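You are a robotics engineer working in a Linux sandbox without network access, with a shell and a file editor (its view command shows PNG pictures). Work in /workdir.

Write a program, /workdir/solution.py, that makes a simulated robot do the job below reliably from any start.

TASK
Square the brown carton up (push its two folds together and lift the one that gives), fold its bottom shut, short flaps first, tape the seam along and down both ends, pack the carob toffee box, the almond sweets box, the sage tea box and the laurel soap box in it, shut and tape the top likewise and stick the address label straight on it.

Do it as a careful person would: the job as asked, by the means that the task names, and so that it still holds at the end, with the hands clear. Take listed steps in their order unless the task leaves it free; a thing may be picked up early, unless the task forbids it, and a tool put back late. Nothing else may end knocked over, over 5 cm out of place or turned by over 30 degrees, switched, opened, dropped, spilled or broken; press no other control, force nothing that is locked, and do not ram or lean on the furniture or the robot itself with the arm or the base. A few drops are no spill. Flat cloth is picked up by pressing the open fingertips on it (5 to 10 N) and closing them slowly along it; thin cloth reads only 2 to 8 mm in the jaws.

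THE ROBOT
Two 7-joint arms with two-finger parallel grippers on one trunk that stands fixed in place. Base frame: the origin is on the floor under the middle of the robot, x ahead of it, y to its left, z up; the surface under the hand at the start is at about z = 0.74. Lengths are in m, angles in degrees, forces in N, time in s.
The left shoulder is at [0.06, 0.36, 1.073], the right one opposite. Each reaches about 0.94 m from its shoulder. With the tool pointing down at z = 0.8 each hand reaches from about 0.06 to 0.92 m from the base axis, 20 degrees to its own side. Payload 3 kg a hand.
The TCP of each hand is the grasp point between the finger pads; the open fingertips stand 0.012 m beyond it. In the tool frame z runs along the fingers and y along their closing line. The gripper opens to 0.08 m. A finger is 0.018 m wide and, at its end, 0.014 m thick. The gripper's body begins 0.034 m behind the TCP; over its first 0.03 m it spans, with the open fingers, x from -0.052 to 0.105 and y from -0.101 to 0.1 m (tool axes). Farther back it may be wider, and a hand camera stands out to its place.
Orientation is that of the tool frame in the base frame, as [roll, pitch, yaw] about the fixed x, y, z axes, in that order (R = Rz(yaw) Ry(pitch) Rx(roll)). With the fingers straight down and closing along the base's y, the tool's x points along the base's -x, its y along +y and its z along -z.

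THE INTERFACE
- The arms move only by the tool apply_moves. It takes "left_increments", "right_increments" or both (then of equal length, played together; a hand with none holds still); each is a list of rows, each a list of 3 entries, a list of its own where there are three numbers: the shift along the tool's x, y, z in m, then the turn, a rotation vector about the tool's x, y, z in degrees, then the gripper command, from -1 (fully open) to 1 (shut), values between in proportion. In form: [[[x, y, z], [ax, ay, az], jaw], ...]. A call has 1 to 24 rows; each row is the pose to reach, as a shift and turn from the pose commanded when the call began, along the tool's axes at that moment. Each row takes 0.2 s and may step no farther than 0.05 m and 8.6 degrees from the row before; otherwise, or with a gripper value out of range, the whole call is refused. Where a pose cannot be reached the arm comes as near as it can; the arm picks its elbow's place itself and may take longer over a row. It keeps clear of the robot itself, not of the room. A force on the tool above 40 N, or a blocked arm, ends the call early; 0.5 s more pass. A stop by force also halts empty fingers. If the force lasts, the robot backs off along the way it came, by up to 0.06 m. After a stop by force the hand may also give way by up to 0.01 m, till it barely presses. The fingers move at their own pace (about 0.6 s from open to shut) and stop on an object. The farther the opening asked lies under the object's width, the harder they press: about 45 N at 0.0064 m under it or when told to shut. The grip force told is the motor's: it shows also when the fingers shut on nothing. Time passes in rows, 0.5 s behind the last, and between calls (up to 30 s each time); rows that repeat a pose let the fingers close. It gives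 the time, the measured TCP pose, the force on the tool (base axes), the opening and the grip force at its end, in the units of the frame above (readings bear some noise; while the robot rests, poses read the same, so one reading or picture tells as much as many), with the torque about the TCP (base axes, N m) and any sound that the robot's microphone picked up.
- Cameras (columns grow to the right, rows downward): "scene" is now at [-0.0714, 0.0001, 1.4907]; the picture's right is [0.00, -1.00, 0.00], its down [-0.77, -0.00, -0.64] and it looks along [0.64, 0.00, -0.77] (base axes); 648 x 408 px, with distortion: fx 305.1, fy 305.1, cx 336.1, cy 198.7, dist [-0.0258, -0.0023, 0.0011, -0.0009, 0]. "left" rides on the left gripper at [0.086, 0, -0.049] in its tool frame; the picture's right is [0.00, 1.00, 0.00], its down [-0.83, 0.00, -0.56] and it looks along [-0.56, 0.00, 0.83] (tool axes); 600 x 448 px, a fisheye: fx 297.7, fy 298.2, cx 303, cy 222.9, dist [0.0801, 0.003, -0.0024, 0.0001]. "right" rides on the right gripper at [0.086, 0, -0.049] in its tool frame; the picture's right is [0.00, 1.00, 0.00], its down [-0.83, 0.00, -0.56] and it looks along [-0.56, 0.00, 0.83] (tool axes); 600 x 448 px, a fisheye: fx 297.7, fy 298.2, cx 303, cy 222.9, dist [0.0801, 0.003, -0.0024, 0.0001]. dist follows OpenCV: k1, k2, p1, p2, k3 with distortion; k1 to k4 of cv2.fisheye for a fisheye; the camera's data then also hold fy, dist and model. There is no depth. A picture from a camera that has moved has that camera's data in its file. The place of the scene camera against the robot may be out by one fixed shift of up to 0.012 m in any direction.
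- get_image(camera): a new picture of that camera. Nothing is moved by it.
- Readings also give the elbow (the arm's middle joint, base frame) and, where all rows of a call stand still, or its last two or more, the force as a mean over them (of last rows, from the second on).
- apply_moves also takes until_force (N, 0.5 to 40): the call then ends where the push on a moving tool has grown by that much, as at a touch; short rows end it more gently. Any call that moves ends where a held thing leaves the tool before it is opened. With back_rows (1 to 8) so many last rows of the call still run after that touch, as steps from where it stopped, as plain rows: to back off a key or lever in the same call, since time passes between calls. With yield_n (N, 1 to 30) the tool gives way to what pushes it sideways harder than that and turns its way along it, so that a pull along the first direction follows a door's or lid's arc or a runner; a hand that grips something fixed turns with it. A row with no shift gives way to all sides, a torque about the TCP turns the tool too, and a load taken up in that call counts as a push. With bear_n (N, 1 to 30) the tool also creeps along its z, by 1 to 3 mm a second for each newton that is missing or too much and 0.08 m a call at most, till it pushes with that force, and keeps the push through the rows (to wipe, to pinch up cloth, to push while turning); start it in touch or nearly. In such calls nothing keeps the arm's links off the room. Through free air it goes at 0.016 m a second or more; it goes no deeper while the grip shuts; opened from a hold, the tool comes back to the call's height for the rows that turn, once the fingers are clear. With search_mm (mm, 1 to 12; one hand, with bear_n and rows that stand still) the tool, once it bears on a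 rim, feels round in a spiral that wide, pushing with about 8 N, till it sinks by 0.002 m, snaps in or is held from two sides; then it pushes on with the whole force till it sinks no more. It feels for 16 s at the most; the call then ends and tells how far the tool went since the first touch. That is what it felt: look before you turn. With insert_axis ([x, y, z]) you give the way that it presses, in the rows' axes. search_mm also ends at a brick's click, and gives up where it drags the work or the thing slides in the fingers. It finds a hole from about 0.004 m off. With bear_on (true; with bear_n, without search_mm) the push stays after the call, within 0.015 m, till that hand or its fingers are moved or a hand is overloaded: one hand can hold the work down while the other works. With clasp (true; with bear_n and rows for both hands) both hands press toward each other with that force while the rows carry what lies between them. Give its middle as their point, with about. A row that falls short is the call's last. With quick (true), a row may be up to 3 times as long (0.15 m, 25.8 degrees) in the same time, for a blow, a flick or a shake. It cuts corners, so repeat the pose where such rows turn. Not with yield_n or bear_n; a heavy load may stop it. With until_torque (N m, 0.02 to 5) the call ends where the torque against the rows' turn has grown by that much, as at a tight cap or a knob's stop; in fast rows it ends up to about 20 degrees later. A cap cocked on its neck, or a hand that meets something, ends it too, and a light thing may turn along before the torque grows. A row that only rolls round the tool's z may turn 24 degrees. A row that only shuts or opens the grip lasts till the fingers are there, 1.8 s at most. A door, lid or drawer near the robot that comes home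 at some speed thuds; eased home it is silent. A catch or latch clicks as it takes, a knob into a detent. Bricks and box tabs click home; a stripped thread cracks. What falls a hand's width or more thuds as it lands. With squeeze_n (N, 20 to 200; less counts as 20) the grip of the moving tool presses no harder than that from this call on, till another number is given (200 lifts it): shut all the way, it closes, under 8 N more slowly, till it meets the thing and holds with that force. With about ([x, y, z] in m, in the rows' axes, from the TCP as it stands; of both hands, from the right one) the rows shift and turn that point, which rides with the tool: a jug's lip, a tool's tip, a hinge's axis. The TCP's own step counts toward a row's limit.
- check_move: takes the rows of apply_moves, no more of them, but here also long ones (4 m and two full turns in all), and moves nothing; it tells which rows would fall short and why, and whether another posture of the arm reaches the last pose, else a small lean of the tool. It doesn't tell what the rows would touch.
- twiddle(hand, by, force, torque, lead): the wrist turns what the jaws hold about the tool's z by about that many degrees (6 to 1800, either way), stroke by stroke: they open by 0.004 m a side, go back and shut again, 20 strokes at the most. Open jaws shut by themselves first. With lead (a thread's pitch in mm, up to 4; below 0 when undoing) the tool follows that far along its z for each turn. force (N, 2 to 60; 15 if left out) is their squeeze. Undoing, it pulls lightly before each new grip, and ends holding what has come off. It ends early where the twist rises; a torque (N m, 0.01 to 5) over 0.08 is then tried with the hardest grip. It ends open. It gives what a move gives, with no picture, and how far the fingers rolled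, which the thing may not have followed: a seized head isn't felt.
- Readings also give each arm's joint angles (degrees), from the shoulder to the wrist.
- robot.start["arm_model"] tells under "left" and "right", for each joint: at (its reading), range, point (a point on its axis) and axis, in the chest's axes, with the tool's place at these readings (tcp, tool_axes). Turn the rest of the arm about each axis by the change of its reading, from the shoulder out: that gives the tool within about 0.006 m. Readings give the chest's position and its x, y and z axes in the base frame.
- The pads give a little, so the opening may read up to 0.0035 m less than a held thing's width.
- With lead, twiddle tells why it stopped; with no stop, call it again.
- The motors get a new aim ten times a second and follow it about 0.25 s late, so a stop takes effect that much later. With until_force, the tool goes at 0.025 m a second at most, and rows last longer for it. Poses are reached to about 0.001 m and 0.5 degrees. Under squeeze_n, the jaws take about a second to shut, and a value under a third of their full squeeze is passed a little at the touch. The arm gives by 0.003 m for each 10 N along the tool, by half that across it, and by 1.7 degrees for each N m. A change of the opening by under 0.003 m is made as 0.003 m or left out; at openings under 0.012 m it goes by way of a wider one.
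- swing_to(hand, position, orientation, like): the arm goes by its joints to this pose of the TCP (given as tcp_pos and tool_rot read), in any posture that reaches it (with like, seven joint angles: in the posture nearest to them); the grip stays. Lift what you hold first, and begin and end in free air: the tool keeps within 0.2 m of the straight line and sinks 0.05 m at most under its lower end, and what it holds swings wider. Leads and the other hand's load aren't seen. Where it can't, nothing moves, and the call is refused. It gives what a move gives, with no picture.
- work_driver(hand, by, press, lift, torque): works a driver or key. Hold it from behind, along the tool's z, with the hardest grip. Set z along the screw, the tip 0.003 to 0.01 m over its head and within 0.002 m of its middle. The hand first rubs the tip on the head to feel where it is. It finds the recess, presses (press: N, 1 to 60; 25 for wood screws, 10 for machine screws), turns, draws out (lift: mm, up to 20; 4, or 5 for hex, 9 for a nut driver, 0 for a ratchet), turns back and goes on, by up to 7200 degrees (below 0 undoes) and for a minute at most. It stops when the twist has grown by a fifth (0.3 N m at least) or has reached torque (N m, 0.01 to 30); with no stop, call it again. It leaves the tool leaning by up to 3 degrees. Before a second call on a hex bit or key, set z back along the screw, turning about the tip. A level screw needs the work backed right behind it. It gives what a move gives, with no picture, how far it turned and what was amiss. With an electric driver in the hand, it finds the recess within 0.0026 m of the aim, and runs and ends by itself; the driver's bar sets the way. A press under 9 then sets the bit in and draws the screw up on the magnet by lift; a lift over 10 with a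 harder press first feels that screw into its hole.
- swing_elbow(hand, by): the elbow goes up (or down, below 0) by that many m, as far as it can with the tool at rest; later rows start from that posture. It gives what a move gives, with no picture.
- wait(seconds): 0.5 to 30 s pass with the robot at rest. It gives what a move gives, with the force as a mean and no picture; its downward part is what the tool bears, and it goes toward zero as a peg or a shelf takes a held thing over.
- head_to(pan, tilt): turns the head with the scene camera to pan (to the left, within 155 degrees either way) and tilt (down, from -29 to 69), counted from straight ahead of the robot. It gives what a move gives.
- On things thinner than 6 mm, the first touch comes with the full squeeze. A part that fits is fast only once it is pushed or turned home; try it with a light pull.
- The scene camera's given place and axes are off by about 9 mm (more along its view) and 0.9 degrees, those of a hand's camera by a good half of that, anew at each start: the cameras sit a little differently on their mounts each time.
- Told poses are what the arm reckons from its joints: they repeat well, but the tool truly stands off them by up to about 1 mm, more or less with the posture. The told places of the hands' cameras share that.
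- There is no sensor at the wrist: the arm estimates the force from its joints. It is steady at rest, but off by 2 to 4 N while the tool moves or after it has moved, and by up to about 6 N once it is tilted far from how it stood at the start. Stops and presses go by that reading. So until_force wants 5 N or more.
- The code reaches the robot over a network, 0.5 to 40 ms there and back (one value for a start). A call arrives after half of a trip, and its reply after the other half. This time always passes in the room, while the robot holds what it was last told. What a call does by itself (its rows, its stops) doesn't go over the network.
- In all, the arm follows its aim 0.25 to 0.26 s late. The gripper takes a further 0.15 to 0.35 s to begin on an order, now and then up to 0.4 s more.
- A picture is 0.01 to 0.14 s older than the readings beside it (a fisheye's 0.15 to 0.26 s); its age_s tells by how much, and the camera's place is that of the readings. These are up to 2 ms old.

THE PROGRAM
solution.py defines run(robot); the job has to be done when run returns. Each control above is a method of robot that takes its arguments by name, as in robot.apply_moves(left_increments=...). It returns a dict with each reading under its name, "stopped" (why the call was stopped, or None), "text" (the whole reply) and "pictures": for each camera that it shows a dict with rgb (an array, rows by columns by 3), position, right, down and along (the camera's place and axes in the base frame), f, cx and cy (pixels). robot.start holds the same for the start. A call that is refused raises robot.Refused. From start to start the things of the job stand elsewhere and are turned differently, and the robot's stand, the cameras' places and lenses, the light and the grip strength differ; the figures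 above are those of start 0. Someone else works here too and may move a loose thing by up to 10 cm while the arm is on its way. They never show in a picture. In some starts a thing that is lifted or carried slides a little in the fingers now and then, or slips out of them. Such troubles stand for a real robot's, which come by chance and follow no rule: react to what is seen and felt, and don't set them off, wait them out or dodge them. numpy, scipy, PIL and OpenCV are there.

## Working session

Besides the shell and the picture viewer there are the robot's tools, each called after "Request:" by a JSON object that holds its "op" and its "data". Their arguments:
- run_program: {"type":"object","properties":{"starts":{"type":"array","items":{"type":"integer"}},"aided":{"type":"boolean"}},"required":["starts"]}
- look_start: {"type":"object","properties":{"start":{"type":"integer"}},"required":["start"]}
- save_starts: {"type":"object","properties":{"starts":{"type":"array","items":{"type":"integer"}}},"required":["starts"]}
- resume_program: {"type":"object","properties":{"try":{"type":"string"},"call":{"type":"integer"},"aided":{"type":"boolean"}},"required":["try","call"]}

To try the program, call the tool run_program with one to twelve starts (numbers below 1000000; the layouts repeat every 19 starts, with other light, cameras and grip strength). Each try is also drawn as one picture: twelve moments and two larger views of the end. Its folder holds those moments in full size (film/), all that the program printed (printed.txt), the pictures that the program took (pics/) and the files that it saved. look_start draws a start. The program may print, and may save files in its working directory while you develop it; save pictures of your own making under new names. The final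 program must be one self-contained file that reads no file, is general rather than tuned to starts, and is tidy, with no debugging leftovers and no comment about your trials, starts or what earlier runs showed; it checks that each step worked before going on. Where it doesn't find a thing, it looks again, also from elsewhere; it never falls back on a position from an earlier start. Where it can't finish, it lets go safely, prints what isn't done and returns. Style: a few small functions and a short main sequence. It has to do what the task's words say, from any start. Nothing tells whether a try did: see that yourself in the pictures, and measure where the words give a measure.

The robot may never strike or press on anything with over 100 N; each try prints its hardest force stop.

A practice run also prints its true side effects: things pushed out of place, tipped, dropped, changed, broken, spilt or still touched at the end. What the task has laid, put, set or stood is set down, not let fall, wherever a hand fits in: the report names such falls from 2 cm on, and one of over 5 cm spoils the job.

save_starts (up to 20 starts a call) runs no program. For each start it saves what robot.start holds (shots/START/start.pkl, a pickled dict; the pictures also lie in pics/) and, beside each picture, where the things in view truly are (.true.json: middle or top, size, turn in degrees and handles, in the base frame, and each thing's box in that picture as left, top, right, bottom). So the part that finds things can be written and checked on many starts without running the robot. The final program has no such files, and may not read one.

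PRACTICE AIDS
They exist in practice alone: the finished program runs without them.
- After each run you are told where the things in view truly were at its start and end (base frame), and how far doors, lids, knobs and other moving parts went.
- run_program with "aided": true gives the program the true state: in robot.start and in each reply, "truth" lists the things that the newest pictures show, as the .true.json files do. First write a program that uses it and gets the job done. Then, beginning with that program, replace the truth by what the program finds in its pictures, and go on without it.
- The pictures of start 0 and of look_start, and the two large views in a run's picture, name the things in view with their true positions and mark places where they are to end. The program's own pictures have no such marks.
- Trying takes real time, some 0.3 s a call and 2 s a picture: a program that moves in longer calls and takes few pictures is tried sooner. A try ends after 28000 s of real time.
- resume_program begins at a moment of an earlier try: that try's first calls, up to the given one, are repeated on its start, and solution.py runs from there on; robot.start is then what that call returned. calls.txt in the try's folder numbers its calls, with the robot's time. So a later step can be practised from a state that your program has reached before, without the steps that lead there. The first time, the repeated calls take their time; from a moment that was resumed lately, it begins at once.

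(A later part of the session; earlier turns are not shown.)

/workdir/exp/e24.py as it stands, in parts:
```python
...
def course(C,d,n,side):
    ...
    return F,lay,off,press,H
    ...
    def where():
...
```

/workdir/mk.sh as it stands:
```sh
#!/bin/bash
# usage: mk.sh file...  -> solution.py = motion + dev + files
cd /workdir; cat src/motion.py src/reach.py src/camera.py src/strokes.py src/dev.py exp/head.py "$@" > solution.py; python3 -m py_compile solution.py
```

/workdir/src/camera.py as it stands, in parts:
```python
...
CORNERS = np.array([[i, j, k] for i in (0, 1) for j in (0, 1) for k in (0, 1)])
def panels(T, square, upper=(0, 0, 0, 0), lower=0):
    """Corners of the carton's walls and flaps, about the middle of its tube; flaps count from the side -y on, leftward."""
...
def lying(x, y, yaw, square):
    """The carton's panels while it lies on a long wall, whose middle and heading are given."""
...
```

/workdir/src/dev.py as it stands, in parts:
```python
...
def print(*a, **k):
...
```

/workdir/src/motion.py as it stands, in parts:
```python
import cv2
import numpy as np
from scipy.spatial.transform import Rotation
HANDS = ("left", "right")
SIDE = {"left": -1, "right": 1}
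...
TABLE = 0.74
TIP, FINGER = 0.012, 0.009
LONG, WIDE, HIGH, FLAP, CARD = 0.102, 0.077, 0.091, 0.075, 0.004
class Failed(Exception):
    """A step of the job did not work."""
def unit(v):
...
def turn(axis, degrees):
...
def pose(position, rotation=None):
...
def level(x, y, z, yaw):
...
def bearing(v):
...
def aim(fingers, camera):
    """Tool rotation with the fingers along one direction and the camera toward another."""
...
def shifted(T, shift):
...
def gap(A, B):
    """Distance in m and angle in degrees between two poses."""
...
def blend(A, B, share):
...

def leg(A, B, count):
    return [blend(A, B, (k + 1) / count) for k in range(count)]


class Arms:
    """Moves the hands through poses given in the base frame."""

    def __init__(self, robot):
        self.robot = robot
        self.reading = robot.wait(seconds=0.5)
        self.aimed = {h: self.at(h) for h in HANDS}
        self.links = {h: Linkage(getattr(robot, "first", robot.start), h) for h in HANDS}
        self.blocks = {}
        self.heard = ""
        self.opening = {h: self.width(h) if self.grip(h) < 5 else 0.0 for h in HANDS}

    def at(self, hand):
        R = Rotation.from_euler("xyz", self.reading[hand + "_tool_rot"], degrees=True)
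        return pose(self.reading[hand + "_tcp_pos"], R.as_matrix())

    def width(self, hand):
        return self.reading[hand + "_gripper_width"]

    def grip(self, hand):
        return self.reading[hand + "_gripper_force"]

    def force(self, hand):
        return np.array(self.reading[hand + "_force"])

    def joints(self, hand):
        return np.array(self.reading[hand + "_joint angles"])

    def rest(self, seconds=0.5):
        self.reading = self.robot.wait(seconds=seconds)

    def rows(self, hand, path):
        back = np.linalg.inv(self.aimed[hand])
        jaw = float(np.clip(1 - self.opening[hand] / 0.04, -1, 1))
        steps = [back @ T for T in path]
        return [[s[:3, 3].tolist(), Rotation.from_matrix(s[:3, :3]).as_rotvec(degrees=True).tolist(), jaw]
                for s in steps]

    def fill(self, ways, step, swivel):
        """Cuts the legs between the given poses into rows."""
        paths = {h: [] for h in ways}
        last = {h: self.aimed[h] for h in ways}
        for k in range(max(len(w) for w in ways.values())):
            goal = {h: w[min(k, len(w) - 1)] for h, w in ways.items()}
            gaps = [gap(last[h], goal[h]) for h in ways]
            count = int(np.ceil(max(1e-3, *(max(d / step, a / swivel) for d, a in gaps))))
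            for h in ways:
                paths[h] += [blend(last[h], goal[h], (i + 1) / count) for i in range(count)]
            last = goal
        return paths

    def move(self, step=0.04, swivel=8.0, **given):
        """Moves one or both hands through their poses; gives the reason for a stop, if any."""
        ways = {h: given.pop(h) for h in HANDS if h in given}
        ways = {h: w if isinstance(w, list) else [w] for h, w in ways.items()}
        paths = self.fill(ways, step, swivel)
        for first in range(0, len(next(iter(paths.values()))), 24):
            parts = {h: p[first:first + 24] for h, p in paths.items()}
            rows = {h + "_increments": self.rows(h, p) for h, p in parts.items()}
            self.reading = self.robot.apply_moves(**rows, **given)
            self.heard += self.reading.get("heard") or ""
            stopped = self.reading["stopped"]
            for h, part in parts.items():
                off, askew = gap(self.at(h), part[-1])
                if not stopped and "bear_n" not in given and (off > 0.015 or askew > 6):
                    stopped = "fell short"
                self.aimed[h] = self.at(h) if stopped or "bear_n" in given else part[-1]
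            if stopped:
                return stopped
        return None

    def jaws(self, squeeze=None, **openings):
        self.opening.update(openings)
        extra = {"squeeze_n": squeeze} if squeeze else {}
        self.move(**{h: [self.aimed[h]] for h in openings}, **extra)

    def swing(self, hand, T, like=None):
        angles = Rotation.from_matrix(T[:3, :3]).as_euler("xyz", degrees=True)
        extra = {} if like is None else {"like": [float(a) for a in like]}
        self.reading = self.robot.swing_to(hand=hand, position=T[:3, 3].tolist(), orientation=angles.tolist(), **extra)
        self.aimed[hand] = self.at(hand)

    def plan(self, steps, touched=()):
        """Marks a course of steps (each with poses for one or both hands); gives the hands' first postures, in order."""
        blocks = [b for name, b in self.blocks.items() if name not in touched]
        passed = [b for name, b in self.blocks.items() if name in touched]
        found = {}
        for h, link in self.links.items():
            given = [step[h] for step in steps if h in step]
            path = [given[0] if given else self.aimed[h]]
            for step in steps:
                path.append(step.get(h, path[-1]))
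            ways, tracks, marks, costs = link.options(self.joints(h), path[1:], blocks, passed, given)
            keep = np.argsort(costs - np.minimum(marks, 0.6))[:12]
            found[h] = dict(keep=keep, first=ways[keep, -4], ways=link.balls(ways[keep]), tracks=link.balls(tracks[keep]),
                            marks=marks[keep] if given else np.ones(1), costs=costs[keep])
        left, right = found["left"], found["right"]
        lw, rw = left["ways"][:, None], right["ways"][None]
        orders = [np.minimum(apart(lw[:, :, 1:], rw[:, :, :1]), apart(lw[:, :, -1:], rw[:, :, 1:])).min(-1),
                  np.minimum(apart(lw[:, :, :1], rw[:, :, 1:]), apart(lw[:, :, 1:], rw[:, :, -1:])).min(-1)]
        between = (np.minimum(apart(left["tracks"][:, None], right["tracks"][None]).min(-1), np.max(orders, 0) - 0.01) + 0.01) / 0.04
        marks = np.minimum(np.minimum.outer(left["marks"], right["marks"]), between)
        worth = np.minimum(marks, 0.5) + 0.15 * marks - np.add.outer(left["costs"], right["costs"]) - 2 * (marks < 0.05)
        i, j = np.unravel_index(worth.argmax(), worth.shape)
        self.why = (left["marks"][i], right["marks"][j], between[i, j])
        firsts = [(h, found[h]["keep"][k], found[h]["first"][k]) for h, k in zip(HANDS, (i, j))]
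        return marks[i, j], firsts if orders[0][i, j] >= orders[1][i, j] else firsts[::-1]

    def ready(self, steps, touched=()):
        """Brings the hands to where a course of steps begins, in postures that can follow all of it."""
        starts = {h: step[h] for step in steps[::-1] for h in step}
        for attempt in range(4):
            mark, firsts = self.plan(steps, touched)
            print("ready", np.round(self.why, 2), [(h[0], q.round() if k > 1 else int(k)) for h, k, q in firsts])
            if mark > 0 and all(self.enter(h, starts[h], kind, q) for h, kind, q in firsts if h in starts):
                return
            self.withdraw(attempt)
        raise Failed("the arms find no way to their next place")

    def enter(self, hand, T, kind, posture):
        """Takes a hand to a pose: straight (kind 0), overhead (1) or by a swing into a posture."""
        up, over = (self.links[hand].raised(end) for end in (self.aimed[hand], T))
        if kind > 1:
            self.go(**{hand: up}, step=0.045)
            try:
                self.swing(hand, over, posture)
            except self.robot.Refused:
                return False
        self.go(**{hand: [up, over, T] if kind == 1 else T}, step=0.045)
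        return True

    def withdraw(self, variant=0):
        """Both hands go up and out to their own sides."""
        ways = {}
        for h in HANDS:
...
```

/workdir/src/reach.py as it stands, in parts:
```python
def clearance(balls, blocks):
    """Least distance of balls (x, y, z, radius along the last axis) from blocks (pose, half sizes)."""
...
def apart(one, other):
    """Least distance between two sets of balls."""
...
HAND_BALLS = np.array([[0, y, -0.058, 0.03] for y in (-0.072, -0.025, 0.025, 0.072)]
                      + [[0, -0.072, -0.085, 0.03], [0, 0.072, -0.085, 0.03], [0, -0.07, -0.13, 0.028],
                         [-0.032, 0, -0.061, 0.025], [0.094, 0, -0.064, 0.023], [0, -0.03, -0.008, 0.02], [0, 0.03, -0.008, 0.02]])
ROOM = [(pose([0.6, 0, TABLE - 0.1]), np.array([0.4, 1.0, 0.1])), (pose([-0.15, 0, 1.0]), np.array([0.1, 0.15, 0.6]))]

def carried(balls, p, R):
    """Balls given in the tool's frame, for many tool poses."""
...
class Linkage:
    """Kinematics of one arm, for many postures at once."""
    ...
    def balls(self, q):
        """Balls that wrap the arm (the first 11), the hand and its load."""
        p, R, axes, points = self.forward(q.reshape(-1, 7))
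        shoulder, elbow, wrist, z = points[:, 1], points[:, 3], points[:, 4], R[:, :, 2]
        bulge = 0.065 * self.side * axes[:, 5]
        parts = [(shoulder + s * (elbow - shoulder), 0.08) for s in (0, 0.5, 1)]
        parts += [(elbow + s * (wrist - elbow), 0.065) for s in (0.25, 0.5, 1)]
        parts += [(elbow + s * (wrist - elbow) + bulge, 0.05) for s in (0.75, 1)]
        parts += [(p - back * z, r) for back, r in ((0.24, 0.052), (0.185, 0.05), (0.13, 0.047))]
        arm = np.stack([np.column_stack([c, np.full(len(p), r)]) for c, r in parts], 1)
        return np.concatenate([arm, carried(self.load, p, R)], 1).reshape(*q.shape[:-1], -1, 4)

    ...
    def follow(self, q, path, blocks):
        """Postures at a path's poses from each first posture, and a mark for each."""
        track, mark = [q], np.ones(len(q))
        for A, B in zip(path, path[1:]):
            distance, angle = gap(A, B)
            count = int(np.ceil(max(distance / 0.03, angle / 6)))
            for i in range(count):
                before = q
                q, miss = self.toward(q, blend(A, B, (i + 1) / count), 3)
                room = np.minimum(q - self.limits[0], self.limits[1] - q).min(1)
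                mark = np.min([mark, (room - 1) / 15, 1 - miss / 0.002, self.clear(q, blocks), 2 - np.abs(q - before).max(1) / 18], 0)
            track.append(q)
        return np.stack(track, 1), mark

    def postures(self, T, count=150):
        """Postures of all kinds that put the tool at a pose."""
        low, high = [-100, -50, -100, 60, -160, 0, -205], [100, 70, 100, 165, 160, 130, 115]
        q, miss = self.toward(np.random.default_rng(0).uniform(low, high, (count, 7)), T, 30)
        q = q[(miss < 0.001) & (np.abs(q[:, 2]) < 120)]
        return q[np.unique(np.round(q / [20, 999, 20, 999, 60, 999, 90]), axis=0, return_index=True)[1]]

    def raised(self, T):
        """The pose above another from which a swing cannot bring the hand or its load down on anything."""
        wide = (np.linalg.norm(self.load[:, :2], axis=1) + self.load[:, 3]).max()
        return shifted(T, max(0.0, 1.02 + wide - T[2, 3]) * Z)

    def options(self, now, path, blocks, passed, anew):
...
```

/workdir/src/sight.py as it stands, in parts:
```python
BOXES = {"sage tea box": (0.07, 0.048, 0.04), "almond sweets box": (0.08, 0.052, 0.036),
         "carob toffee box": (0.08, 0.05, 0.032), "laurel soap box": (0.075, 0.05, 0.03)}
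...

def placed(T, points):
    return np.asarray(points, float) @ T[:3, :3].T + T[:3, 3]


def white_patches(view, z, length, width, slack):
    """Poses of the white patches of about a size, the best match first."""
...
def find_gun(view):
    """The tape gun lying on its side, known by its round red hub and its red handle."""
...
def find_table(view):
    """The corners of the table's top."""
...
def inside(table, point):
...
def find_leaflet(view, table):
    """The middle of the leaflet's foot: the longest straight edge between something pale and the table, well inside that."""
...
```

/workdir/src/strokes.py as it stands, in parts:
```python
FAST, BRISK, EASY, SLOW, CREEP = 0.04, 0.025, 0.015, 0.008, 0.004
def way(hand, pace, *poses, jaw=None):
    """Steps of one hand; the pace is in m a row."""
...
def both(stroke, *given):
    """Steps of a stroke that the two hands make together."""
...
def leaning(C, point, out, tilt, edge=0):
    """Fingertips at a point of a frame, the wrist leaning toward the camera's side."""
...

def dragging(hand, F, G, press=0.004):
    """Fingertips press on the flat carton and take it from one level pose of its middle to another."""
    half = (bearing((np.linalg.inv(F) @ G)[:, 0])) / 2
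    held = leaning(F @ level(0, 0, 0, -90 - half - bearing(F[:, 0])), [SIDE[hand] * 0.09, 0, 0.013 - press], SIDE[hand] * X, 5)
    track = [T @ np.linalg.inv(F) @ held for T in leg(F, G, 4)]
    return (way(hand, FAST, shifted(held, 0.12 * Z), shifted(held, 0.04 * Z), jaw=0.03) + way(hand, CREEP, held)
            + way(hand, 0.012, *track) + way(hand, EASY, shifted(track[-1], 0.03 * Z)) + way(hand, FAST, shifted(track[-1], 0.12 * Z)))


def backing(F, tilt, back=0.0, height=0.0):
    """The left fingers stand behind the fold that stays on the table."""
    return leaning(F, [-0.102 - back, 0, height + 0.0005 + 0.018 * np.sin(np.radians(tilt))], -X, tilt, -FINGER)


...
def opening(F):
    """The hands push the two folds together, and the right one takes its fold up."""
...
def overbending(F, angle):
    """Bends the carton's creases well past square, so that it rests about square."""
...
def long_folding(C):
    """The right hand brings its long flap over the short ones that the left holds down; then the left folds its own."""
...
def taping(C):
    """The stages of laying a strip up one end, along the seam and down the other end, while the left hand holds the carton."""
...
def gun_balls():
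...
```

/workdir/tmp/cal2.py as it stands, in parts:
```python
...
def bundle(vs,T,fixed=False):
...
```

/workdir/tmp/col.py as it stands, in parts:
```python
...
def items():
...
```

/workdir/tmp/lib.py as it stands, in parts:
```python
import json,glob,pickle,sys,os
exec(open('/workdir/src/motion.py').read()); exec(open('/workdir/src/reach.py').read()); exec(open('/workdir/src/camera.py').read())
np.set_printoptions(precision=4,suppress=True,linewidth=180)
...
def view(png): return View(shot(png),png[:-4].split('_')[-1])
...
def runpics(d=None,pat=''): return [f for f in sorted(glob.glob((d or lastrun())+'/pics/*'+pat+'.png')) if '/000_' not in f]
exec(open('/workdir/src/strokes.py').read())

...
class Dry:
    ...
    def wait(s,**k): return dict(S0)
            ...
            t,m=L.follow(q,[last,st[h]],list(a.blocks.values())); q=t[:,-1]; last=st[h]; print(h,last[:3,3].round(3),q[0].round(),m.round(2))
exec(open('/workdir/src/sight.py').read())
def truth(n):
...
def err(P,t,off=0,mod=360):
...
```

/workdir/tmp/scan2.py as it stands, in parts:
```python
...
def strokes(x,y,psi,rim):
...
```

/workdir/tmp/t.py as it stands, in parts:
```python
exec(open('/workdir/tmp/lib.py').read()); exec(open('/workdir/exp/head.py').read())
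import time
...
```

View /workdir/tmp/a.jpg

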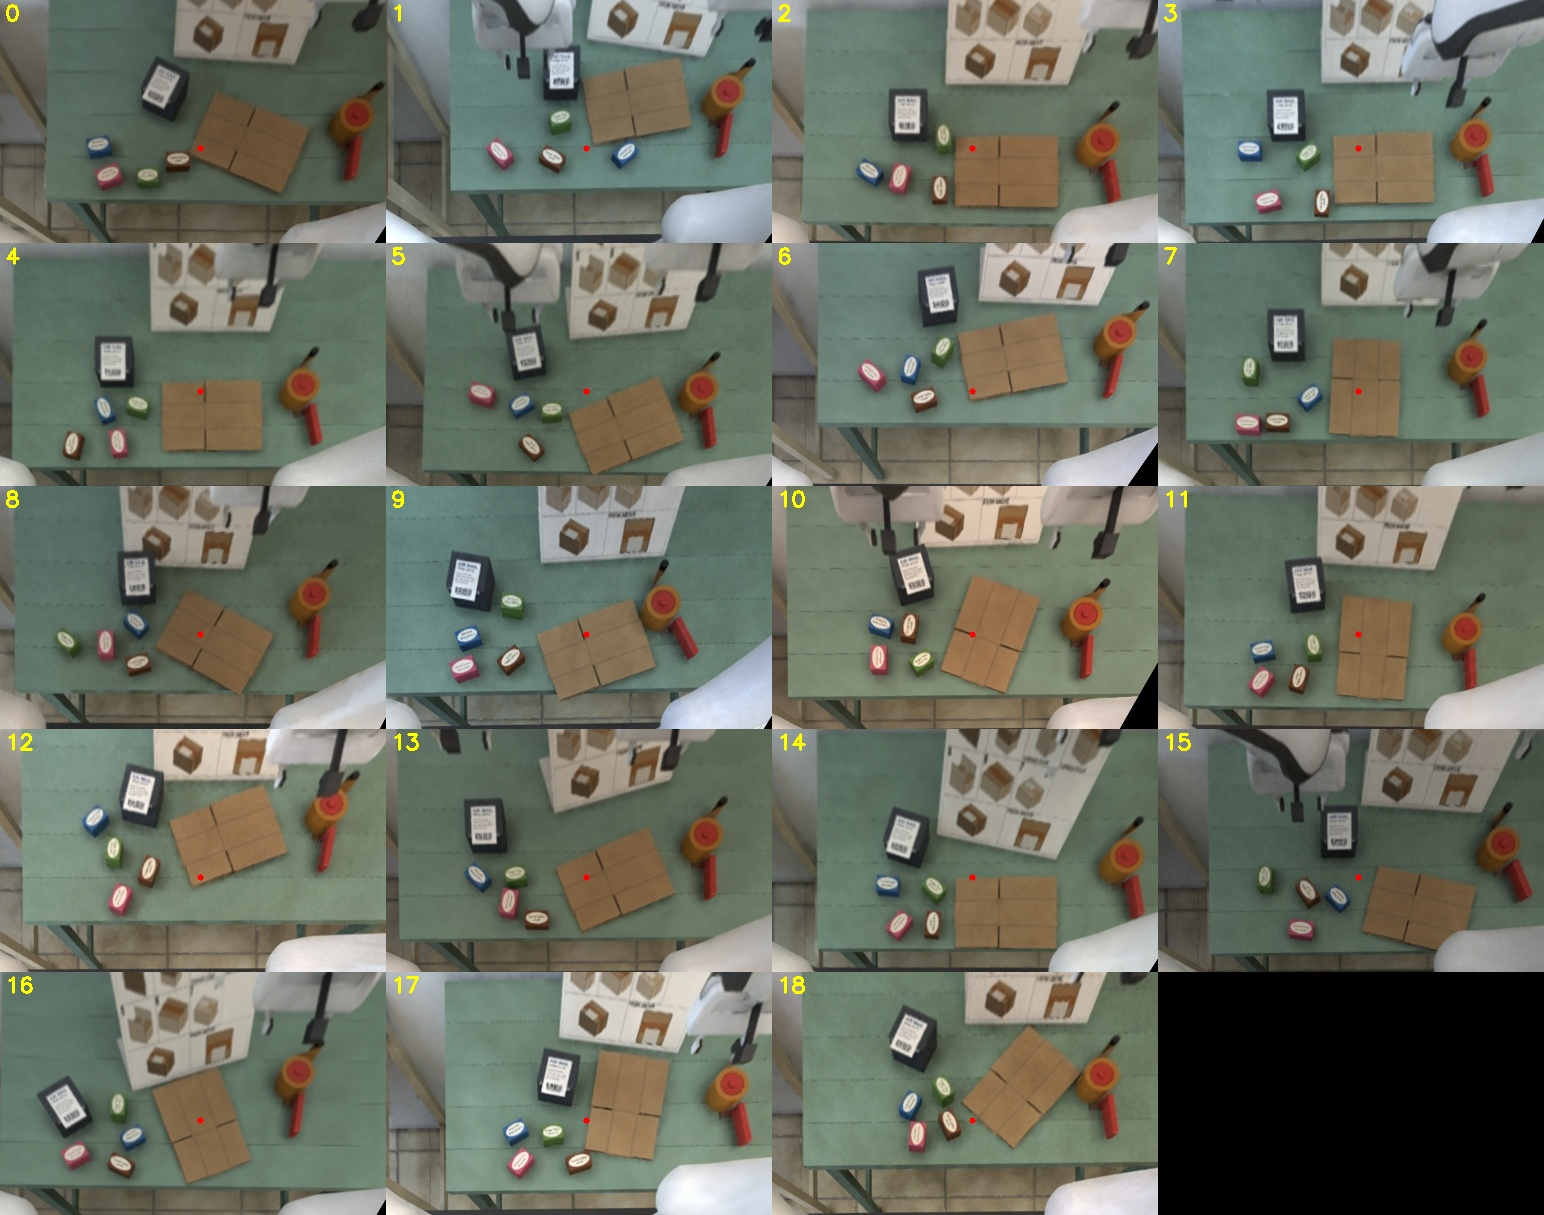

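```bash
cd /workdir && python3 - <<'EOF'
s=open('src/motion.py').read()
s=s.replace("import cv2\n","from functools import partial\nfrom itertools import groupby\n\nimport cv2\n",1)
s=s.replace('''def leg(A, B, count):
    return [blend(A, B, (k + 1) / count) for k in range(count)]
''','''def leg(A, B, count):
    return [blend(A, B, (k + 1) / count) for k in range(count)]


def placed(T, points):
    return np.asarray(points, float) @ T[:3, :3].T + T[:3, 3]
''')
s=s[:s.index("class Arms:")]
open('src/motion.py','w').write(s.rstrip()+"\n")
open('src/arms.py','w').write('''

class Arms:
    """Moves the hands through courses: lists of steps, each with base-frame poses, a pace and jaw openings."""

    def __init__(self, robot):
        self.robot = robot
        self.reading = robot.wait(seconds=0.5)
        self.aimed = {h: self.at(h) for h in HANDS}
        self.opening = {h: 0.08 for h in HANDS}
        self.links = {h: Linkage(robot.start, h) for h in HANDS}
        self.blocks = {}
        self.heard = ""

    def at(self, hand):
        R = Rotation.from_euler("xyz", self.reading[hand + "_tool_rot"], degrees=True)
        return pose(self.reading[hand + "_tcp_pos"], R.as_matrix())

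    def width(self, hand):
        return self.reading[hand + "_gripper_width"]

    def force(self, hand):
        return np.array(self.reading[hand + "_force"])

    def joints(self, hand):
        return np.array(self.reading[hand + "_joint angles"])

    def rows(self, hand, path):
        jaw = float(np.clip(1 - self.opening[hand] / 0.04, -1, 1))
        steps = np.linalg.inv(self.aimed[hand]) @ np.array(path)
        return [[s[:3, 3].tolist(), Rotation.from_matrix(s[:3, :3]).as_rotvec(degrees=True).tolist(), jaw] for s in steps]

    def fill(self, steps, pace):
        """Cuts the legs between steps into rows."""
        paths = {h: [self.aimed[h]] for h in HANDS if any(h in step for step in steps)}
        for step in steps:
            gaps = [gap(paths[h][-1], step[h]) for h in paths if h in step]
            count = int(np.ceil(max(1e-3, *(max(d / pace, a / min(8, 500 * pace)) for d, a in gaps))))
            for h, path in paths.items():
                path += leg(path[-1], step.get(h, path[-1]), count)
        return {h: path[1:] for h, path in paths.items()}

    def move(self, paths, **given):
        """One call of rows; gives the reason why it did not go through, if any."""
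        self.reading = self.robot.apply_moves(**{h + "_increments": self.rows(h, path) for h, path in paths.items()}, **given)
        self.heard += self.reading.get("heard") or ""
        gaps = np.array([gap(self.at(h), path[-1]) for h, path in paths.items()])
        stopped = self.reading["stopped"] or ("fell short" if (gaps > [0.018, 6]).any() else None)
        self.aimed.update({h: self.at(h) for h in HANDS} if stopped else {h: path[-1] for h, path in paths.items()})
        return stopped

    def play(self, steps, **given):
        """Goes through a course, which has to go through."""
        for (pace, jaws), alike in groupby(steps, lambda step: (step["pace"], step["jaws"])):
            self.opening.update(jaws)
            paths = self.fill(list(alike), pace)
            for first in range(0, len(next(iter(paths.values()))), 24):
                stopped = self.move({h: path[first:first + 24] for h, path in paths.items()}, **given)
                if stopped:
                    raise Failed(f"a move was stopped ({stopped})")

    def settle(self):
        """Waits till the hands, which touch nothing, stand still, and counts on from where they are."""
        self.reading = self.robot.wait(seconds=0.5)
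        self.aimed = {h: self.at(h) for h in HANDS}

    def options(self, hand, steps, touched):
        """A hand's best ways into a course."""
        link, given = self.links[hand], [step[hand] for step in steps if hand in step]
        path = [given[0] if given else self.aimed[hand]]
        for step in steps:
            path.append(step.get(hand, path[-1]))
        blocks, passed = ([b for name, some in self.blocks.items() if (name in touched) == which for b in some] for which in (False, True))
        ways, tracks, marks, costs = link.options(self.joints(hand), path[1:], blocks, passed, given)
        keep = np.argsort(costs - np.minimum(marks, 0.6))[:24]
        return dict(kinds=keep, postures=ways[keep, -4], ways=link.balls(ways[keep]), tracks=link.balls(tracks[keep]),
                    marks=marks[keep] if given else np.ones(1), costs=costs[keep])

    def plan(self, steps, touched=()):
        """Worth of a course (above 0 if it is safe), and how and in which order the hands get to its start."""
        left, right = (self.options(h, steps, touched) for h in HANDS)
        lw, rw = left["ways"][:, None], right["ways"][None]
        orders = [np.minimum(apart(lw[:, :, 1:], rw[:, :, :1]), apart(lw[:, :, -1:], rw[:, :, 1:])).min(-1),
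                  np.minimum(apart(lw[:, :, :1], rw[:, :, 1:]), apart(lw[:, :, 1:], rw[:, :, -1:])).min(-1)]
        between = np.minimum(apart(left["tracks"][:, None], right["tracks"][None]).min(-1) + 0.01, np.max(orders, 0)) / 0.04
        marks = np.minimum(np.minimum.outer(left["marks"], right["marks"]), between)
        worth = np.where(marks > 0, 1 + np.minimum(marks, 0.5) + 0.15 * marks - np.add.outer(left["costs"], right["costs"]), marks)
        i, j = np.unravel_index(worth.argmax(), worth.shape)
        entries = [(h, found["kinds"][k], found["postures"][k]) for h, found, k in zip(HANDS, (left, right), (i, j))]
        return worth[i, j], entries if orders[0][i, j] >= orders[1][i, j] else entries[::-1]

    def ready(self, *courses, touched=()):
        """Brings the hands to the start of the best of some courses, in postures that can follow all of it; tells which that is."""
        for attempt in range(4):
            plans = [self.plan(steps, touched) for steps in courses]
            best = int(np.argmax([worth for worth, _ in plans]))
            starts = {h: step[h] for step in courses[best][::-1] for h in HANDS if h in step}
            if plans[best][0] > 0 and all(self.enter(h, starts[h], kind, q) for h, kind, q in plans[best][1] if h in starts):
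                self.settle()
                return best
            self.withdraw(attempt)
        raise Failed("the arms find no way to their next place")

    def enter(self, hand, T, kind, posture):
        """Takes a hand to a pose: straight (kind 0), overhead (1) or by a swing into a posture."""
        up, over = (self.links[hand].raised(end) for end in (self.aimed[hand], T))
        if kind > 1:
            self.play(way(hand, FAST, up))
            angles = Rotation.from_matrix(over[:3, :3]).as_euler("xyz", degrees=True)
            try:
                self.reading = self.robot.swing_to(hand=hand, position=over[:3, 3].tolist(), orientation=angles.tolist(), like=posture.tolist())
            except self.robot.Refused:
                return False
            self.aimed[hand] = self.at(hand)
        self.play(way(hand, FAST, *([up, over, T] if kind == 1 else [T])))
        return True

    def withdraw(self, variant=0):
        """Both hands go up and out to their own sides, as far as they can without turning."""
        for h in HANDS:
            up = self.links[h].raised(self.aimed[h])
            side = pose([0.52 - 0.05 * (variant % 2), -SIDE[h] * (0.4 - 0.06 * variant), up[2, 3] + 0.02 * variant], up[:3, :3])
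            for path in ([up, side], [up, blend(up, side, 0.5)], [up]):
                if self.links[h].follow(self.joints(h)[None], [self.aimed[h]] + path, [])[1][0] > -0.2:
                    self.play(way(h, FAST, *path))
                    break
''')
s=open('src/sight.py').read()
s=s.replace('''def placed(T, points):
    return np.asarray(points, float) @ T[:3, :3].T + T[:3, 3]


''','')
open('src/sight.py','w').write(s)
s=open('src/reach.py').read()
s=s.replace('''        return shifted(T, max(0.0, 1.02 + wide - T[2, 3]) * Z)
''','''        out = (T[:3, 3] - 0.2 * T[:3, 2] - self.points[1]) * (X + Y)
        return shifted(T, max(0.0, 1.02 + wide - T[2, 3]) * Z + max(0.0, 0.33 - np.linalg.norm(out)) * unit(out))
''')
s=s.replace('''        q = q[(miss < 0.001) & (np.abs(q[:, 2]) < 120)]
''','''        q = q[(miss <= max(0.001, miss.min())) & ((np.abs(q[:, 2]) < 120) | (miss == miss.min()))]
''')
s=s.replace('''            count = int(np.ceil(max(distance / 0.03, angle / 6)))
''','''            count = int(np.ceil(max(distance / 0.03, angle / 6) - 1e-3))
''')
s=s.replace("ROOM = [","WRIST_BALLS = np.array([[0, 0, -0.24, 0.052], [0, 0, -0.185, 0.05], [0, 0, -0.13, 0.047]])\nROOM = [")
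s=s.replace('''        shoulder, elbow, wrist, z = points[:, 1], points[:, 3], points[:, 4], R[:, :, 2]
''','''        shoulder, elbow, wrist = points[:, 1], points[:, 3], points[:, 4]
''')
s=s.replace('''        parts += [(p - back * z, r) for back, r in ((0.24, 0.052), (0.185, 0.05), (0.13, 0.047))]
''','')
s=s.replace("carried(self.load, p, R)], 1)","carried(np.vstack([WRIST_BALLS, self.load]), p, R)], 1)")
open('src/reach.py','w').write(s)
EOF
cat exp/e20.py exp/e9.py | head -60; python3 - <<'EOF'
import json
t=json.load(open('/workdir/shots/2/pics/000_scene.true.json'))
t=t if isinstance(t,list) else t.get('things',t)
for x in t: print({k:v for k,v in x.items() if k!='box'})
EOF
```

```text
def clasp(centre,heading,lean,half):
    F=pose(centre,turn(Z,heading))
    return {h:F@turned(leaning(np.eye(4),[SIDE[h]*half,0,0],SIDE[h]*X,35,(-.009,0)),np.zeros(3),X,lean) for h in HANDS}
def roll(a,c0,h0,l0,c1,h1,l1,half,lift=.05):
    top=max(c0[2],c1[2])+lift
    up=lambda c,z:np.r_[c[:2],z]
    way=[clasp(up(c0,c0[2]+.17),h0,l0*.5,half+.06),clasp(up(c0,c0[2]+.03),h0,l0,half+.04),clasp(c0,h0,l0,half+.02),clasp(c0,h0,l0,half-.003)]
    for k in np.linspace(0,1,7): way.append(clasp(up(c0+k*(c1-c0),top),h0+k*(h1-h0),l0+k*(l1-l0),half-.003))
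    way+=[clasp(c1+.015*Z,h1,l1,half-.003),clasp(c1,h1,l1,half-.003),clasp(c1,h1,l1,half+.02),clasp(up(c1,c1[2]+.17),h1,l1*.5,half+.06)]
    a.ready(way,['carton'])
    a.play(way[1:2],step=.04); a.play(way[2:3],step=.01); a.play(way[3:4],step=.004); a.play(way[4:-3],swivel=6); a.play(way[-3:-2],step=.004); a.play(way[-2:-1],step=.006); a.play(way[-1:],step=.04)
def main(r):
    a=Arms(r); r.verbose=1
    C=pose([.432,-.1275,.907],turn(Z,230)); start4(a,C,0)
    a.opening.update(left=.05,right=.05)
    roll(a,np.array([.432,-.1275,.8615]),-40,70,np.array([.47,-.1,.845]),-40,-20,.079)
    a.picture('scene'); a.picture('left'); r.show('wall')
    C=pose([.47,-.1,.833],turn(Z,230)); start4(a,C,.12)
    roll(a,np.array([.47,-.1,.844]),-40,60,np.array([.47,-.1,.7925]),-40,-30,.079,.04)
    a.picture('scene'); r.show('wall','top flap')
    a.opening.update(left=.012,right=.012); start4(a,C,.08)
    sp=together(splaying,C)
    a.ready(sp[-1:]+sp,['carton']); a.play(sp[:1],step=.04); a.play(sp[1:]); a.picture('scene'); r.show('wall','top flap')
def main(r):
    a=Arms(r); r.verbose=2
    a.opening.update(left=.05,right=.05)
    c=np.array([.41,-.141,.819]); g=np.array([.45,-.16,.8645])
    P=lambda p,l,w:clasp_poses(p,Y,l,w)
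    way=[P(c+Z*.2,0,.08),P(c+Z*.02,-20,.04),P(c,-20,.02),P(c,-20,-.003),P(c+Z*.08,-20,-.003),P(g+Z*.035,25,-.003),P(g+Z*.025,70,-.003),P(g,70,-.003),P(g,70,.03),P(g+Z*.2,30,.08)]
    for h in HANDS: a.ready(h,[w[h] for w in way])
    for w,st in zip(way[1:],(.04,.01,.004,.015,.015,.015,.004,.005,.04)):
        if a.move(**w,step=st,swivel=6): return
        if st==.004: r.show('wall')
    a.picture('scene'); r.show('bottom flap','top flap')
{'name': 'brown carton', 'centre': [0.405, -0.175, 0.742], 'size': [0.2, 0.091, 0.004], 'yaw': -90.0, 'tilt': 0, 'foot_top_z': [0.74, 0.743]}
{'name': 'carob toffee box', 'centre': [0.333, -0.025, 0.756], 'size': [0.08, 0.05, 0.032], 'yaw': -179.0, 'tilt': 0, 'foot_top_z': [0.74, 0.772]}
{'name': 'brown carton inside', 'top': [0.365, -0.175, 0.818], 'size': [0.188, 0.138], 'yaw': -90.0}
{'name': 'almond sweets box', 'centre': [0.368, 0.108, 0.758], 'size': [0.08, 0.052, 0.036], 'yaw': 166.0, 'tilt': 0, 'foot_top_z': [0.74, 0.776]}
{'name': 'sage tea box', 'centre': [0.503, -0.034, 0.76], 'size': [0.07, 0.048, 0.04], 'yaw': -175.0, 'tilt': 0, 'foot_top_z': [0.74, 0.78]}
{'name': 'laurel soap box', 'centre': [0.39, 0.211, 0.755], 'size': [0.075, 0.05, 0.03], 'yaw': 57.0, 'tilt': 0, 'foot_top_z': [0.74, 0.77]}
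{'name': 'address label', 'centre': [0.535, 0.08, 0.815], 'size': [0.076, 0.114, 0.0], 'yaw': -90.0, 'tilt': 0, 'foot_top_z': [0.814, 0.816]}
{'name': 'brown carton back top flap', 'centre': [0.489, -0.325, 0.751], 'handles': [[0.519, -0.325, 0.751]], 'moves': 'turns', 'axis': [0.0, 1.0, 0.0], 'pivot': [0.451, -0.325, 0.751], 'now': 0.0, 'shut_open': [90.0, 0.0]}
{'name': 'brown carton back wall', 'centre': [0.405, -0.325, 0.751], 'moves': 'turns', 'axis': [-1.0, 0.0, 0.0], 'pivot': [0.405, -0.425, 0.749], 'now': 178.0, 'shut_open': [90.0, 0.0]}
{'name': 'red tape gun', 'centre': [0.444, -0.556, 0.769], 'size': [0.307, 0.125, 0.058], 'yaw': 10.0, 'tilt': 0, 'foot_top_z': [0.74, 0.798], 'handles': [[0.355, -0.589, 0.769]]}
{'name': 'label feeder', 'centre': [0.561, 0.08, 0.777], 'size': [0.12, 0.118, 0.075], 'yaw': -90.0, 'tilt': 0, 'foot_top_z': [0.74, 0.815]}
{'name': 'brown carton back bottom flap', 'centre': [0.321, -0.325, 0.751], 'handles': [[0.292, -0.357, 0.751]], 'moves': 'turns', 'axis': [0.0, -1.0, 0.0], 'pivot': [0.359, -0.325, 0.751], 'now': 0.0, 'shut_open': [90.0, 0.0]}
{'name': 'brown carton front top flap', 'centre': [0.489, -0.175, 0.742], 'handles': [[0.519, -0.175, 0.742]], 'moves': 'turns', 'axis': [0.0, -1.0, 0.0], 'pivot': [0.451, -0.175, 0.742], 'now': 0.0, 'shut_open': [90.0, 0.0]}
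{'name': 'brown carton left top flap', 'centre': [0.485, -0.15, 0.748], 'handles': [[0.515, -0.15, 0.748]], 'moves': 'turns', 'axis': [0.0, 1.0, -0.03], 'pivot': [0.447, -0.15, 0.748], 'now': 0.0, 'shut_open': [90.0, 0.0]}
{'name': 'brown carton left wall', 'centre': [0.405, -0.15, 0.748], 'moves': 'turns', 'axis': [-1.0, 0.0, 0.0], 'pivot': [0.405, -0.225, 0.749], 'now': 2.0, 'shut_open': [90.0, 0.0]}
{'name': 'leaflet', 'centre': [0.809, -0.25, 0.873], 'size': [0.42, 0.193, 0.265], 'yaw': -90.0, 'tilt': 0, 'foot_top_z': [0.74, 1.005]}
```

```bash
cd /workdir && python3 - <<'EOF'
s=open('src/strokes.py').read()
a=s.index('def dragging'); b=s.index('def backing')
s=s[:a]+'''def hovering(T, high):
    return shifted(T, high * Z)


def grasping(hand, T, jaw):
    return way(hand, FAST, hovering(T, 0.09), jaw=jaw) + way(hand, EASY, hovering(T, 0.05)) + way(hand, 0.007, T) + way(hand, 0.007, T, jaw=0)


def lifting(hand, T, height):
    return way(hand, 0.01, hovering(T, 0.04)) + way(hand, BRISK, hovering(T, height - T[2, 3]))


def lowering(hand, T, height):
    return way(hand, BRISK, hovering(T, height - T[2, 3]), hovering(T, 0.06)) + way(hand, SLOW, hovering(T, 0.01)) + way(hand, CREEP, T)


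def releasing(hand, T, jaw, height):
    return way(hand, EASY, T, jaw=jaw) + way(hand, 0.012, hovering(T, 0.05)) + way(hand, BRISK, hovering(T, height - T[2, 3]))


def dragging(hand, F, G, askew=0):
    """Fingertips press on the flat carton and take it from one pose to another."""
    middle = placed(F, 0.075 * X)
    across = level(*middle, askew - 90 - bearing((np.linalg.inv(F) @ G)[:, 0]) / 2)
    held = leaning(across, [SIDE[hand] * 0.08, 0, 0.007], SIDE[hand] * X, 5)
    track = [T @ np.linalg.inv(F) @ held for T in leg(F, G, 4)]
    return (way(hand, FAST, hovering(held, 0.14), jaw=0.03) + way(hand, BRISK, hovering(held, 0.04)) + way(hand, CREEP, held)
            + way(hand, 0.012, *track) + way(hand, EASY, hovering(track[-1], 0.03)) + way(hand, FAST, hovering(track[-1], 0.14)))


'''+s[b:]
s+='''

def slanted(F, side, *places):
    """Poses of a hand that points down at half a right angle along a frame's x, its jaws one above the other."""
    return [F @ pose([s, 0, h], aim(X - Z, side * Y)) for s, h in places]


def peeling(hand, L, side):
    """Takes the label by the end that juts out from the feeder and draws it off."""
    poses = slanted(L, side, (-0.11, 0.1), (-0.08, 0.03), (-0.049, 0.0145), (-0.085, 0.06), (-0.105, 0.15))
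    return way(hand, FAST, poses[0], jaw=0.05) + way(hand, EASY, poses[1]) + way(hand, 0.006, poses[2]) + way(hand, CREEP, *poses[2:4], jaw=0) + way(hand, SLOW, poses[4])


def dabbing(hand, F, *spots):
    """Fingertips press on spots along a frame's x."""
    def at(s, h):
        return leaning(F, [s, 0, h], X, 20, FINGER)
    dabs = sum((way(hand, EASY, at(s, 0.02)) + way(hand, CREEP, at(s, -0.002)) + way(hand, EASY, at(s, 0.02)) for s in spots), [])
    return way(hand, FAST, at(0.1, 0.14), jaw=0.03) + dabs + way(hand, BRISK, at(0.1, 0.14))


def sticking(hand, F, side):
    """One hand trails the label onto a frame, the other presses its far end down, then the rest of it."""
    other, = set(HANDS) - {hand}
    poses = slanted(F, side, (-0.016, 0.16), (-0.016, 0.098), (-0.034, 0.069), (-0.046, 0.045), (-0.049, 0.03), (-0.078, 0.027), (-0.11, 0.06), (-0.17, 0.16))
    dabs = dabbing(other, F, 0.04, 0, -0.04)
    return (way(hand, EASY, *poses[:2]) + dabs[:1] + way(hand, SLOW, *poses[2:5]) + dabs[1:3] + way(hand, CREEP, poses[4], jaw=0.014)
            + way(hand, CREEP, poses[5]) + way(hand, BRISK, *poses[6:]) + dabs[3:])
'''
import re
s=re.sub(r'shifted\(([a-z]+(?:\[-?\d+\])?), (0\.\d+) \* Z\)',r'hovering(\1, \2)',s)
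open('src/strokes.py','w').write(s)
EOF
cat > src/layout.py <<'EOF'


ON_FLAPS, ON_END, ON_BOTTOM = 0.862, 0.844, 0.7875
BOTTOM_RIM, TOP_RIM = ON_FLAPS + HIGH / 2, ON_BOTTOM + HIGH / 2


def at_level(F, z):
    return hovering(F, z - F[2, 3])


def blocks_of(name, T):
    """Blocks (pose and half sizes) that wrap a thing."""
    if name in BOXES:
        parts = [([0, 0, -BOXES[name][2] / 2], np.array(BOXES[name]) / 2)]
    elif name == "label":
        parts = [([0.026, 0, -0.0375], [0.06, 0.06, 0.0375]), ([0, 0, 0], [0.057, 0.038, 0.001])]
    elif name == "tape gun":
        parts = [([0.037, 0.009, 0], [0.05, 0.05, 0.029]), ([0.115, -0.035, 0], [0.04, 0.027, 0.029]), ([-0.08, -0.017, 0], [0.06, 0.012, 0.018])]
    else:
        return [(T @ pose([0.068, 0, 0.133], turn(Y, 27)), np.array([0.003, 0.21, 0.15]))]
    return [(T @ pose(middle), np.array(half)) for middle, half in parts]


def block_around(F, solids):
    corners = placed(np.linalg.inv(F), solids.reshape(-1, 3))
    return F @ pose((corners.max(0) + corners.min(0)) / 2), np.ptp(corners, axis=0) / 2


def thinned(balls):
    return balls[np.unique(np.round(balls / 0.015), axis=0, return_index=True)[1]]


def swept(steps, load=HAND_BALLS):
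    """Balls that wrap the hands and wrists all along a course; the load is the right hand's."""
    balls = []
    for hand in HANDS:
        path = [step[hand] for step in steps if hand in step]
        poses = np.array([T for A, B in zip(path[:1] + path, path) for T in leg(A, B, 1 + int(gap(A, B)[0] / 0.02))]).reshape(-1, 4, 4)
        balls.append(carried(np.vstack([WRIST_BALLS, load if hand == "right" else HAND_BALLS]), poses[:, :3, 3], poses[:, :3, :3]).reshape(-1, 4))
    return thinned(np.vstack(balls))


def crust(shapes):
    """Small balls all over the panels of some shapes of the carton."""
    solids = np.concatenate(shapes)
    shares = np.stack(np.meshgrid(np.linspace(0, 1, 9), [0.5], np.linspace(0, 1, 4)), -1).reshape(-1, 3)
    points = (solids[:, :1] + shares @ (solids[:, [4, 2, 1]] - solids[:, :1])).reshape(-1, 3)
    return thinned(np.column_stack([points, np.full(len(points), 0.004)]))


def moved(balls, F):
    return np.column_stack([placed(F, balls[:, :3]), balls[:, 3]])


def standing_up(F):
    return both(rolling_over, at_level(F, 0.819), at_level(F, ON_FLAPS + 0.002), 20, 0.104)


def tipping(W, quarter):
    """The first or second quarter of turning the carton over, end over end."""
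    start, end, lean = [(ON_FLAPS, ON_END + 0.001, 70), (ON_END, ON_BOTTOM + 0.002, 60)][quarter]
    return both(rolling_over, *(at_level(W @ level(0, 0, 0, 90), z) for z in (start, end)), lean, 0.079)


def opening_courses(F, W):
    return [opening(F), overbending(F, 31), standing_up(F), both(carrying, at_level(F, BOTTOM_RIM), at_level(W, BOTTOM_RIM))]


def closing_courses(W):
    rims = [at_level(W, z) for z in (BOTTOM_RIM, TOP_RIM)]
    return [tipping(W, 0), tipping(W, 1)] + [steps for C in rims for steps in (both(splaying, C), both(short_folding, C, 0.014), long_folding(C))]


def taping_courses(W):
    return [sum(taping(at_level(W, z)).values(), []) for z in (BOTTOM_RIM, TOP_RIM)]


def opening_zone():
    """The room that hands and carton take up while it is squared up and stood on end, about its lowest wall."""
    F = level(0, 0, TABLE, 0)
    shapes = [lying(0, 0, 0, a) for a in range(2, 135, 12)] + [panels(pose(0.88 * Z, turn(X, a)), 90) for a in range(0, 91, 15)]
    return np.vstack([crust(shapes + [panels(pose(ON_FLAPS * Z), 90)]), swept(sum(opening_courses(F, F)[:3], []))])


def closing_zone():
    """The room that hands and carton take up while it is shut, turned over and packed, about its middle."""
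    W = level(0, 0, TABLE, 0)
    shapes = [panels(pose(z * Z), 90, (a, 0, a, 0), lower) for z, lower in ((ON_FLAPS, 0), (ON_BOTTOM, 90)) for a in (-100, -50)]
    shapes += [panels(pose(z * Z, turn(Y, a)), 90, (90,) * 4) for z, a in [(0.89, a) for a in range(0, -181, -15)] + [(ON_END, -90)]]
    return np.vstack([crust(shapes), *map(swept, closing_courses(W)), *(swept(steps, gun_balls()) for steps in taping_courses(W))])


def flat_zone(route):
    """The room that the flat carton takes up along a route."""
    poses = route[:1] + [F for A, B in zip(route, route[1:]) for F in leg(A, B, 6)]
    rim = np.array([[x, y, 0.008, 0.004] for x in np.linspace(-0.1, 0.25, 15) for y in np.linspace(-0.12, 0.12, 11) if abs(y) > 0.11 or abs(x - 0.075) > 0.17])
    return np.array([moved(rim, F) for F in poses])


def room_for(zone, F, blocks):
    """The least distance between some blocks and a zone that is given about a frame on the table."""
    back = np.linalg.inv(at_level(F, 0))
    return float(clearance(zone, [(back @ place, half) for place, half in blocks]))


def footing(table, F, length, width):
    """How far the corners of a rectangle about a frame are inside the table's edge."""
    return min(inside(table, p) for p in placed(F, (CORNERS[::2] - 0.5) * [length, width, 0]))
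EOF
cat > tmp/truthlay.py <<'EOF'
exec(open('tmp/lib.py').read())
exec(open('tmp/cal2.py').read().split('\n',1)[1].split("if __name__")[0])
L={}
for n in range(19):
    v=view(f'shots/{n}/pics/000_scene.png'); T=truth(n)
    p,e,m,N,k=bundle([v],T,True); v.pose=v.told@N['scene']
    tb=find_table(v); lf=find_leaflet(v,tb); th={}
    if 'leaflet' in T: t=T['leaflet']; lf2=level(*t['centre'][:2],TABLE,t['yaw']+90)@pose([-.096,0,0]); print(n,'leaflet',err(lf,dict(centre=lf2[:3,3],yaw=t['yaw']+90))); lf=lf2
    th['leaflet']=lf
    for b in BOXES: t=T[b]; th[b]=level(*t['centre'][:2],TABLE+BOXES[b][2],t['yaw'])
    t=T['address label']; th['label']=level(*t['centre'],t['yaw']+90)
    g=T.get('red tape gun'); th['tape gun']=level(*g['centre'],g['yaw']) if g else find_gun(v)
    t=T['brown carton']; L[n]=dict(table=tb,things=th,flat=level(*t['centre'][:2],TABLE,t['yaw']))
    print(n,k,'front %.3f'%tb[:,0,0].min(),*['%s %.2f,%.2f,%d'%(k[:3],*th[k][:2,3],bearing(th[k][:,0])) for k in ('leaflet','label','tape gun')],'flat',t['centre'][:2],t['yaw'])
pickle.dump(L,open('tmp/lay.pkl','wb'))
EOF
python3 - <<'EOF'
s=open('/workdir/tmp/lib.py').read()
s=s.replace("exec(open('/workdir/src/camera.py').read())","exec(open('/workdir/src/camera.py').read()); exec(open('/workdir/src/arms.py').read())")
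s=s.replace("exec(open('/workdir/src/sight.py').read())","exec(open('/workdir/src/sight.py').read()); exec(open('/workdir/src/layout.py').read())")
open('/workdir/tmp/lib.py','w').write(s)
EOF
OMP_NUM_THREADS=1 python3 tmp/truthlay.py
```

```text
0 4 front 0.300 lea 0.82,-0.25,-3 lab 0.65,0.00,-26 tap 0.54,-0.65,-9 flat [0.557, -0.233] -113.0
1 5 front 0.315 lea 0.82,-0.32,-9 lab 0.67,-0.05,-1 tap 0.57,-0.59,-9 flat [0.614, -0.239] -81.0
2 leaflet -3,47,1
2 5 front 0.200 lea 0.71,-0.25,0 lab 0.54,0.08,0 tap 0.44,-0.56,9 flat [0.405, -0.175] -90.0
3 5 front 0.205 lea 0.71,-0.34,1 lab 0.54,0.08,0 tap 0.44,-0.55,8 flat [0.405, -0.175] -90.0
4 leaflet -7,91,1
4 5 front 0.215 lea 0.71,-0.20,0 lab 0.54,0.13,0 tap 0.44,-0.50,9 flat [0.405, -0.125] -90.0
5 1 front 0.190 lea 0.70,-0.30,5 lab 0.59,0.07,10 tap 0.46,-0.53,6 flat [0.362, -0.209] -68.0
6 5 front 0.355 lea 0.80,-0.38,-3 lab 0.75,-0.03,9 tap 0.61,-0.62,-14 flat [0.59, -0.213] -79.0
7 3 front 0.305 lea 0.81,-0.20,1 lab 0.64,0.08,0 tap 0.54,-0.55,9 flat [0.586, -0.197] 177.0
8 leaflet -4,-62,0
8 4 front 0.250 lea 0.71,-0.10,-1 lab 0.60,0.06,3 tap 0.53,-0.52,-5 flat [0.485, -0.14] -119.0
9 leaflet 4,-1,1
9 5 front 0.240 lea 0.72,-0.21,2 lab 0.59,0.23,-10 tap 0.50,-0.41,27 flat [0.385, -0.112] -72.0
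10 5 front 0.250 lea 0.80,-0.21,1 lab 0.63,0.05,15 tap 0.48,-0.52,-4 flat [0.416, -0.182] -20.0
11 leaflet 0,52,-3
11 5 front 0.200 lea 0.73,-0.22,-2 lab 0.59,0.02,8 tap 0.44,-0.52,3 flat [0.361, -0.209] -4.0
12 5 front 0.280 lea 0.81,-0.26,-1 lab 0.68,0.04,-13 tap 0.63,-0.58,-12 flat [0.587, -0.189] -70.0
13 5 front 0.245 lea 0.77,-0.24,15 lab 0.60,0.18,1 tap 0.55,-0.54,0 flat [0.445, -0.181] -68.0
14 leaflet -2,-5,1
14 5 front 0.205 lea 0.58,-0.22,-12 lab 0.55,0.09,-18 tap 0.47,-0.65,9 flat [0.35, -0.18] -91.0
15 5 front 0.205 lea 0.75,-0.16,-7 lab 0.59,-0.06,0 tap 0.53,-0.62,22 flat [0.39, -0.27] -105.0
16 5 front 0.245 lea 0.90,-0.45,1 lab 0.49,0.29,33 tap 0.60,-0.47,-8 flat [0.419, -0.182] 21.0
17 5 front 0.215 lea 0.73,-0.30,-7 lab 0.56,-0.04,-13 tap 0.51,-0.63,10 flat [0.445, -0.275] -10.0
18 5 front 0.305 lea 0.81,-0.33,-1 lab 0.69,0.07,-26 tap 0.55,-0.57,7 flat [0.532, -0.261] -42.0
```

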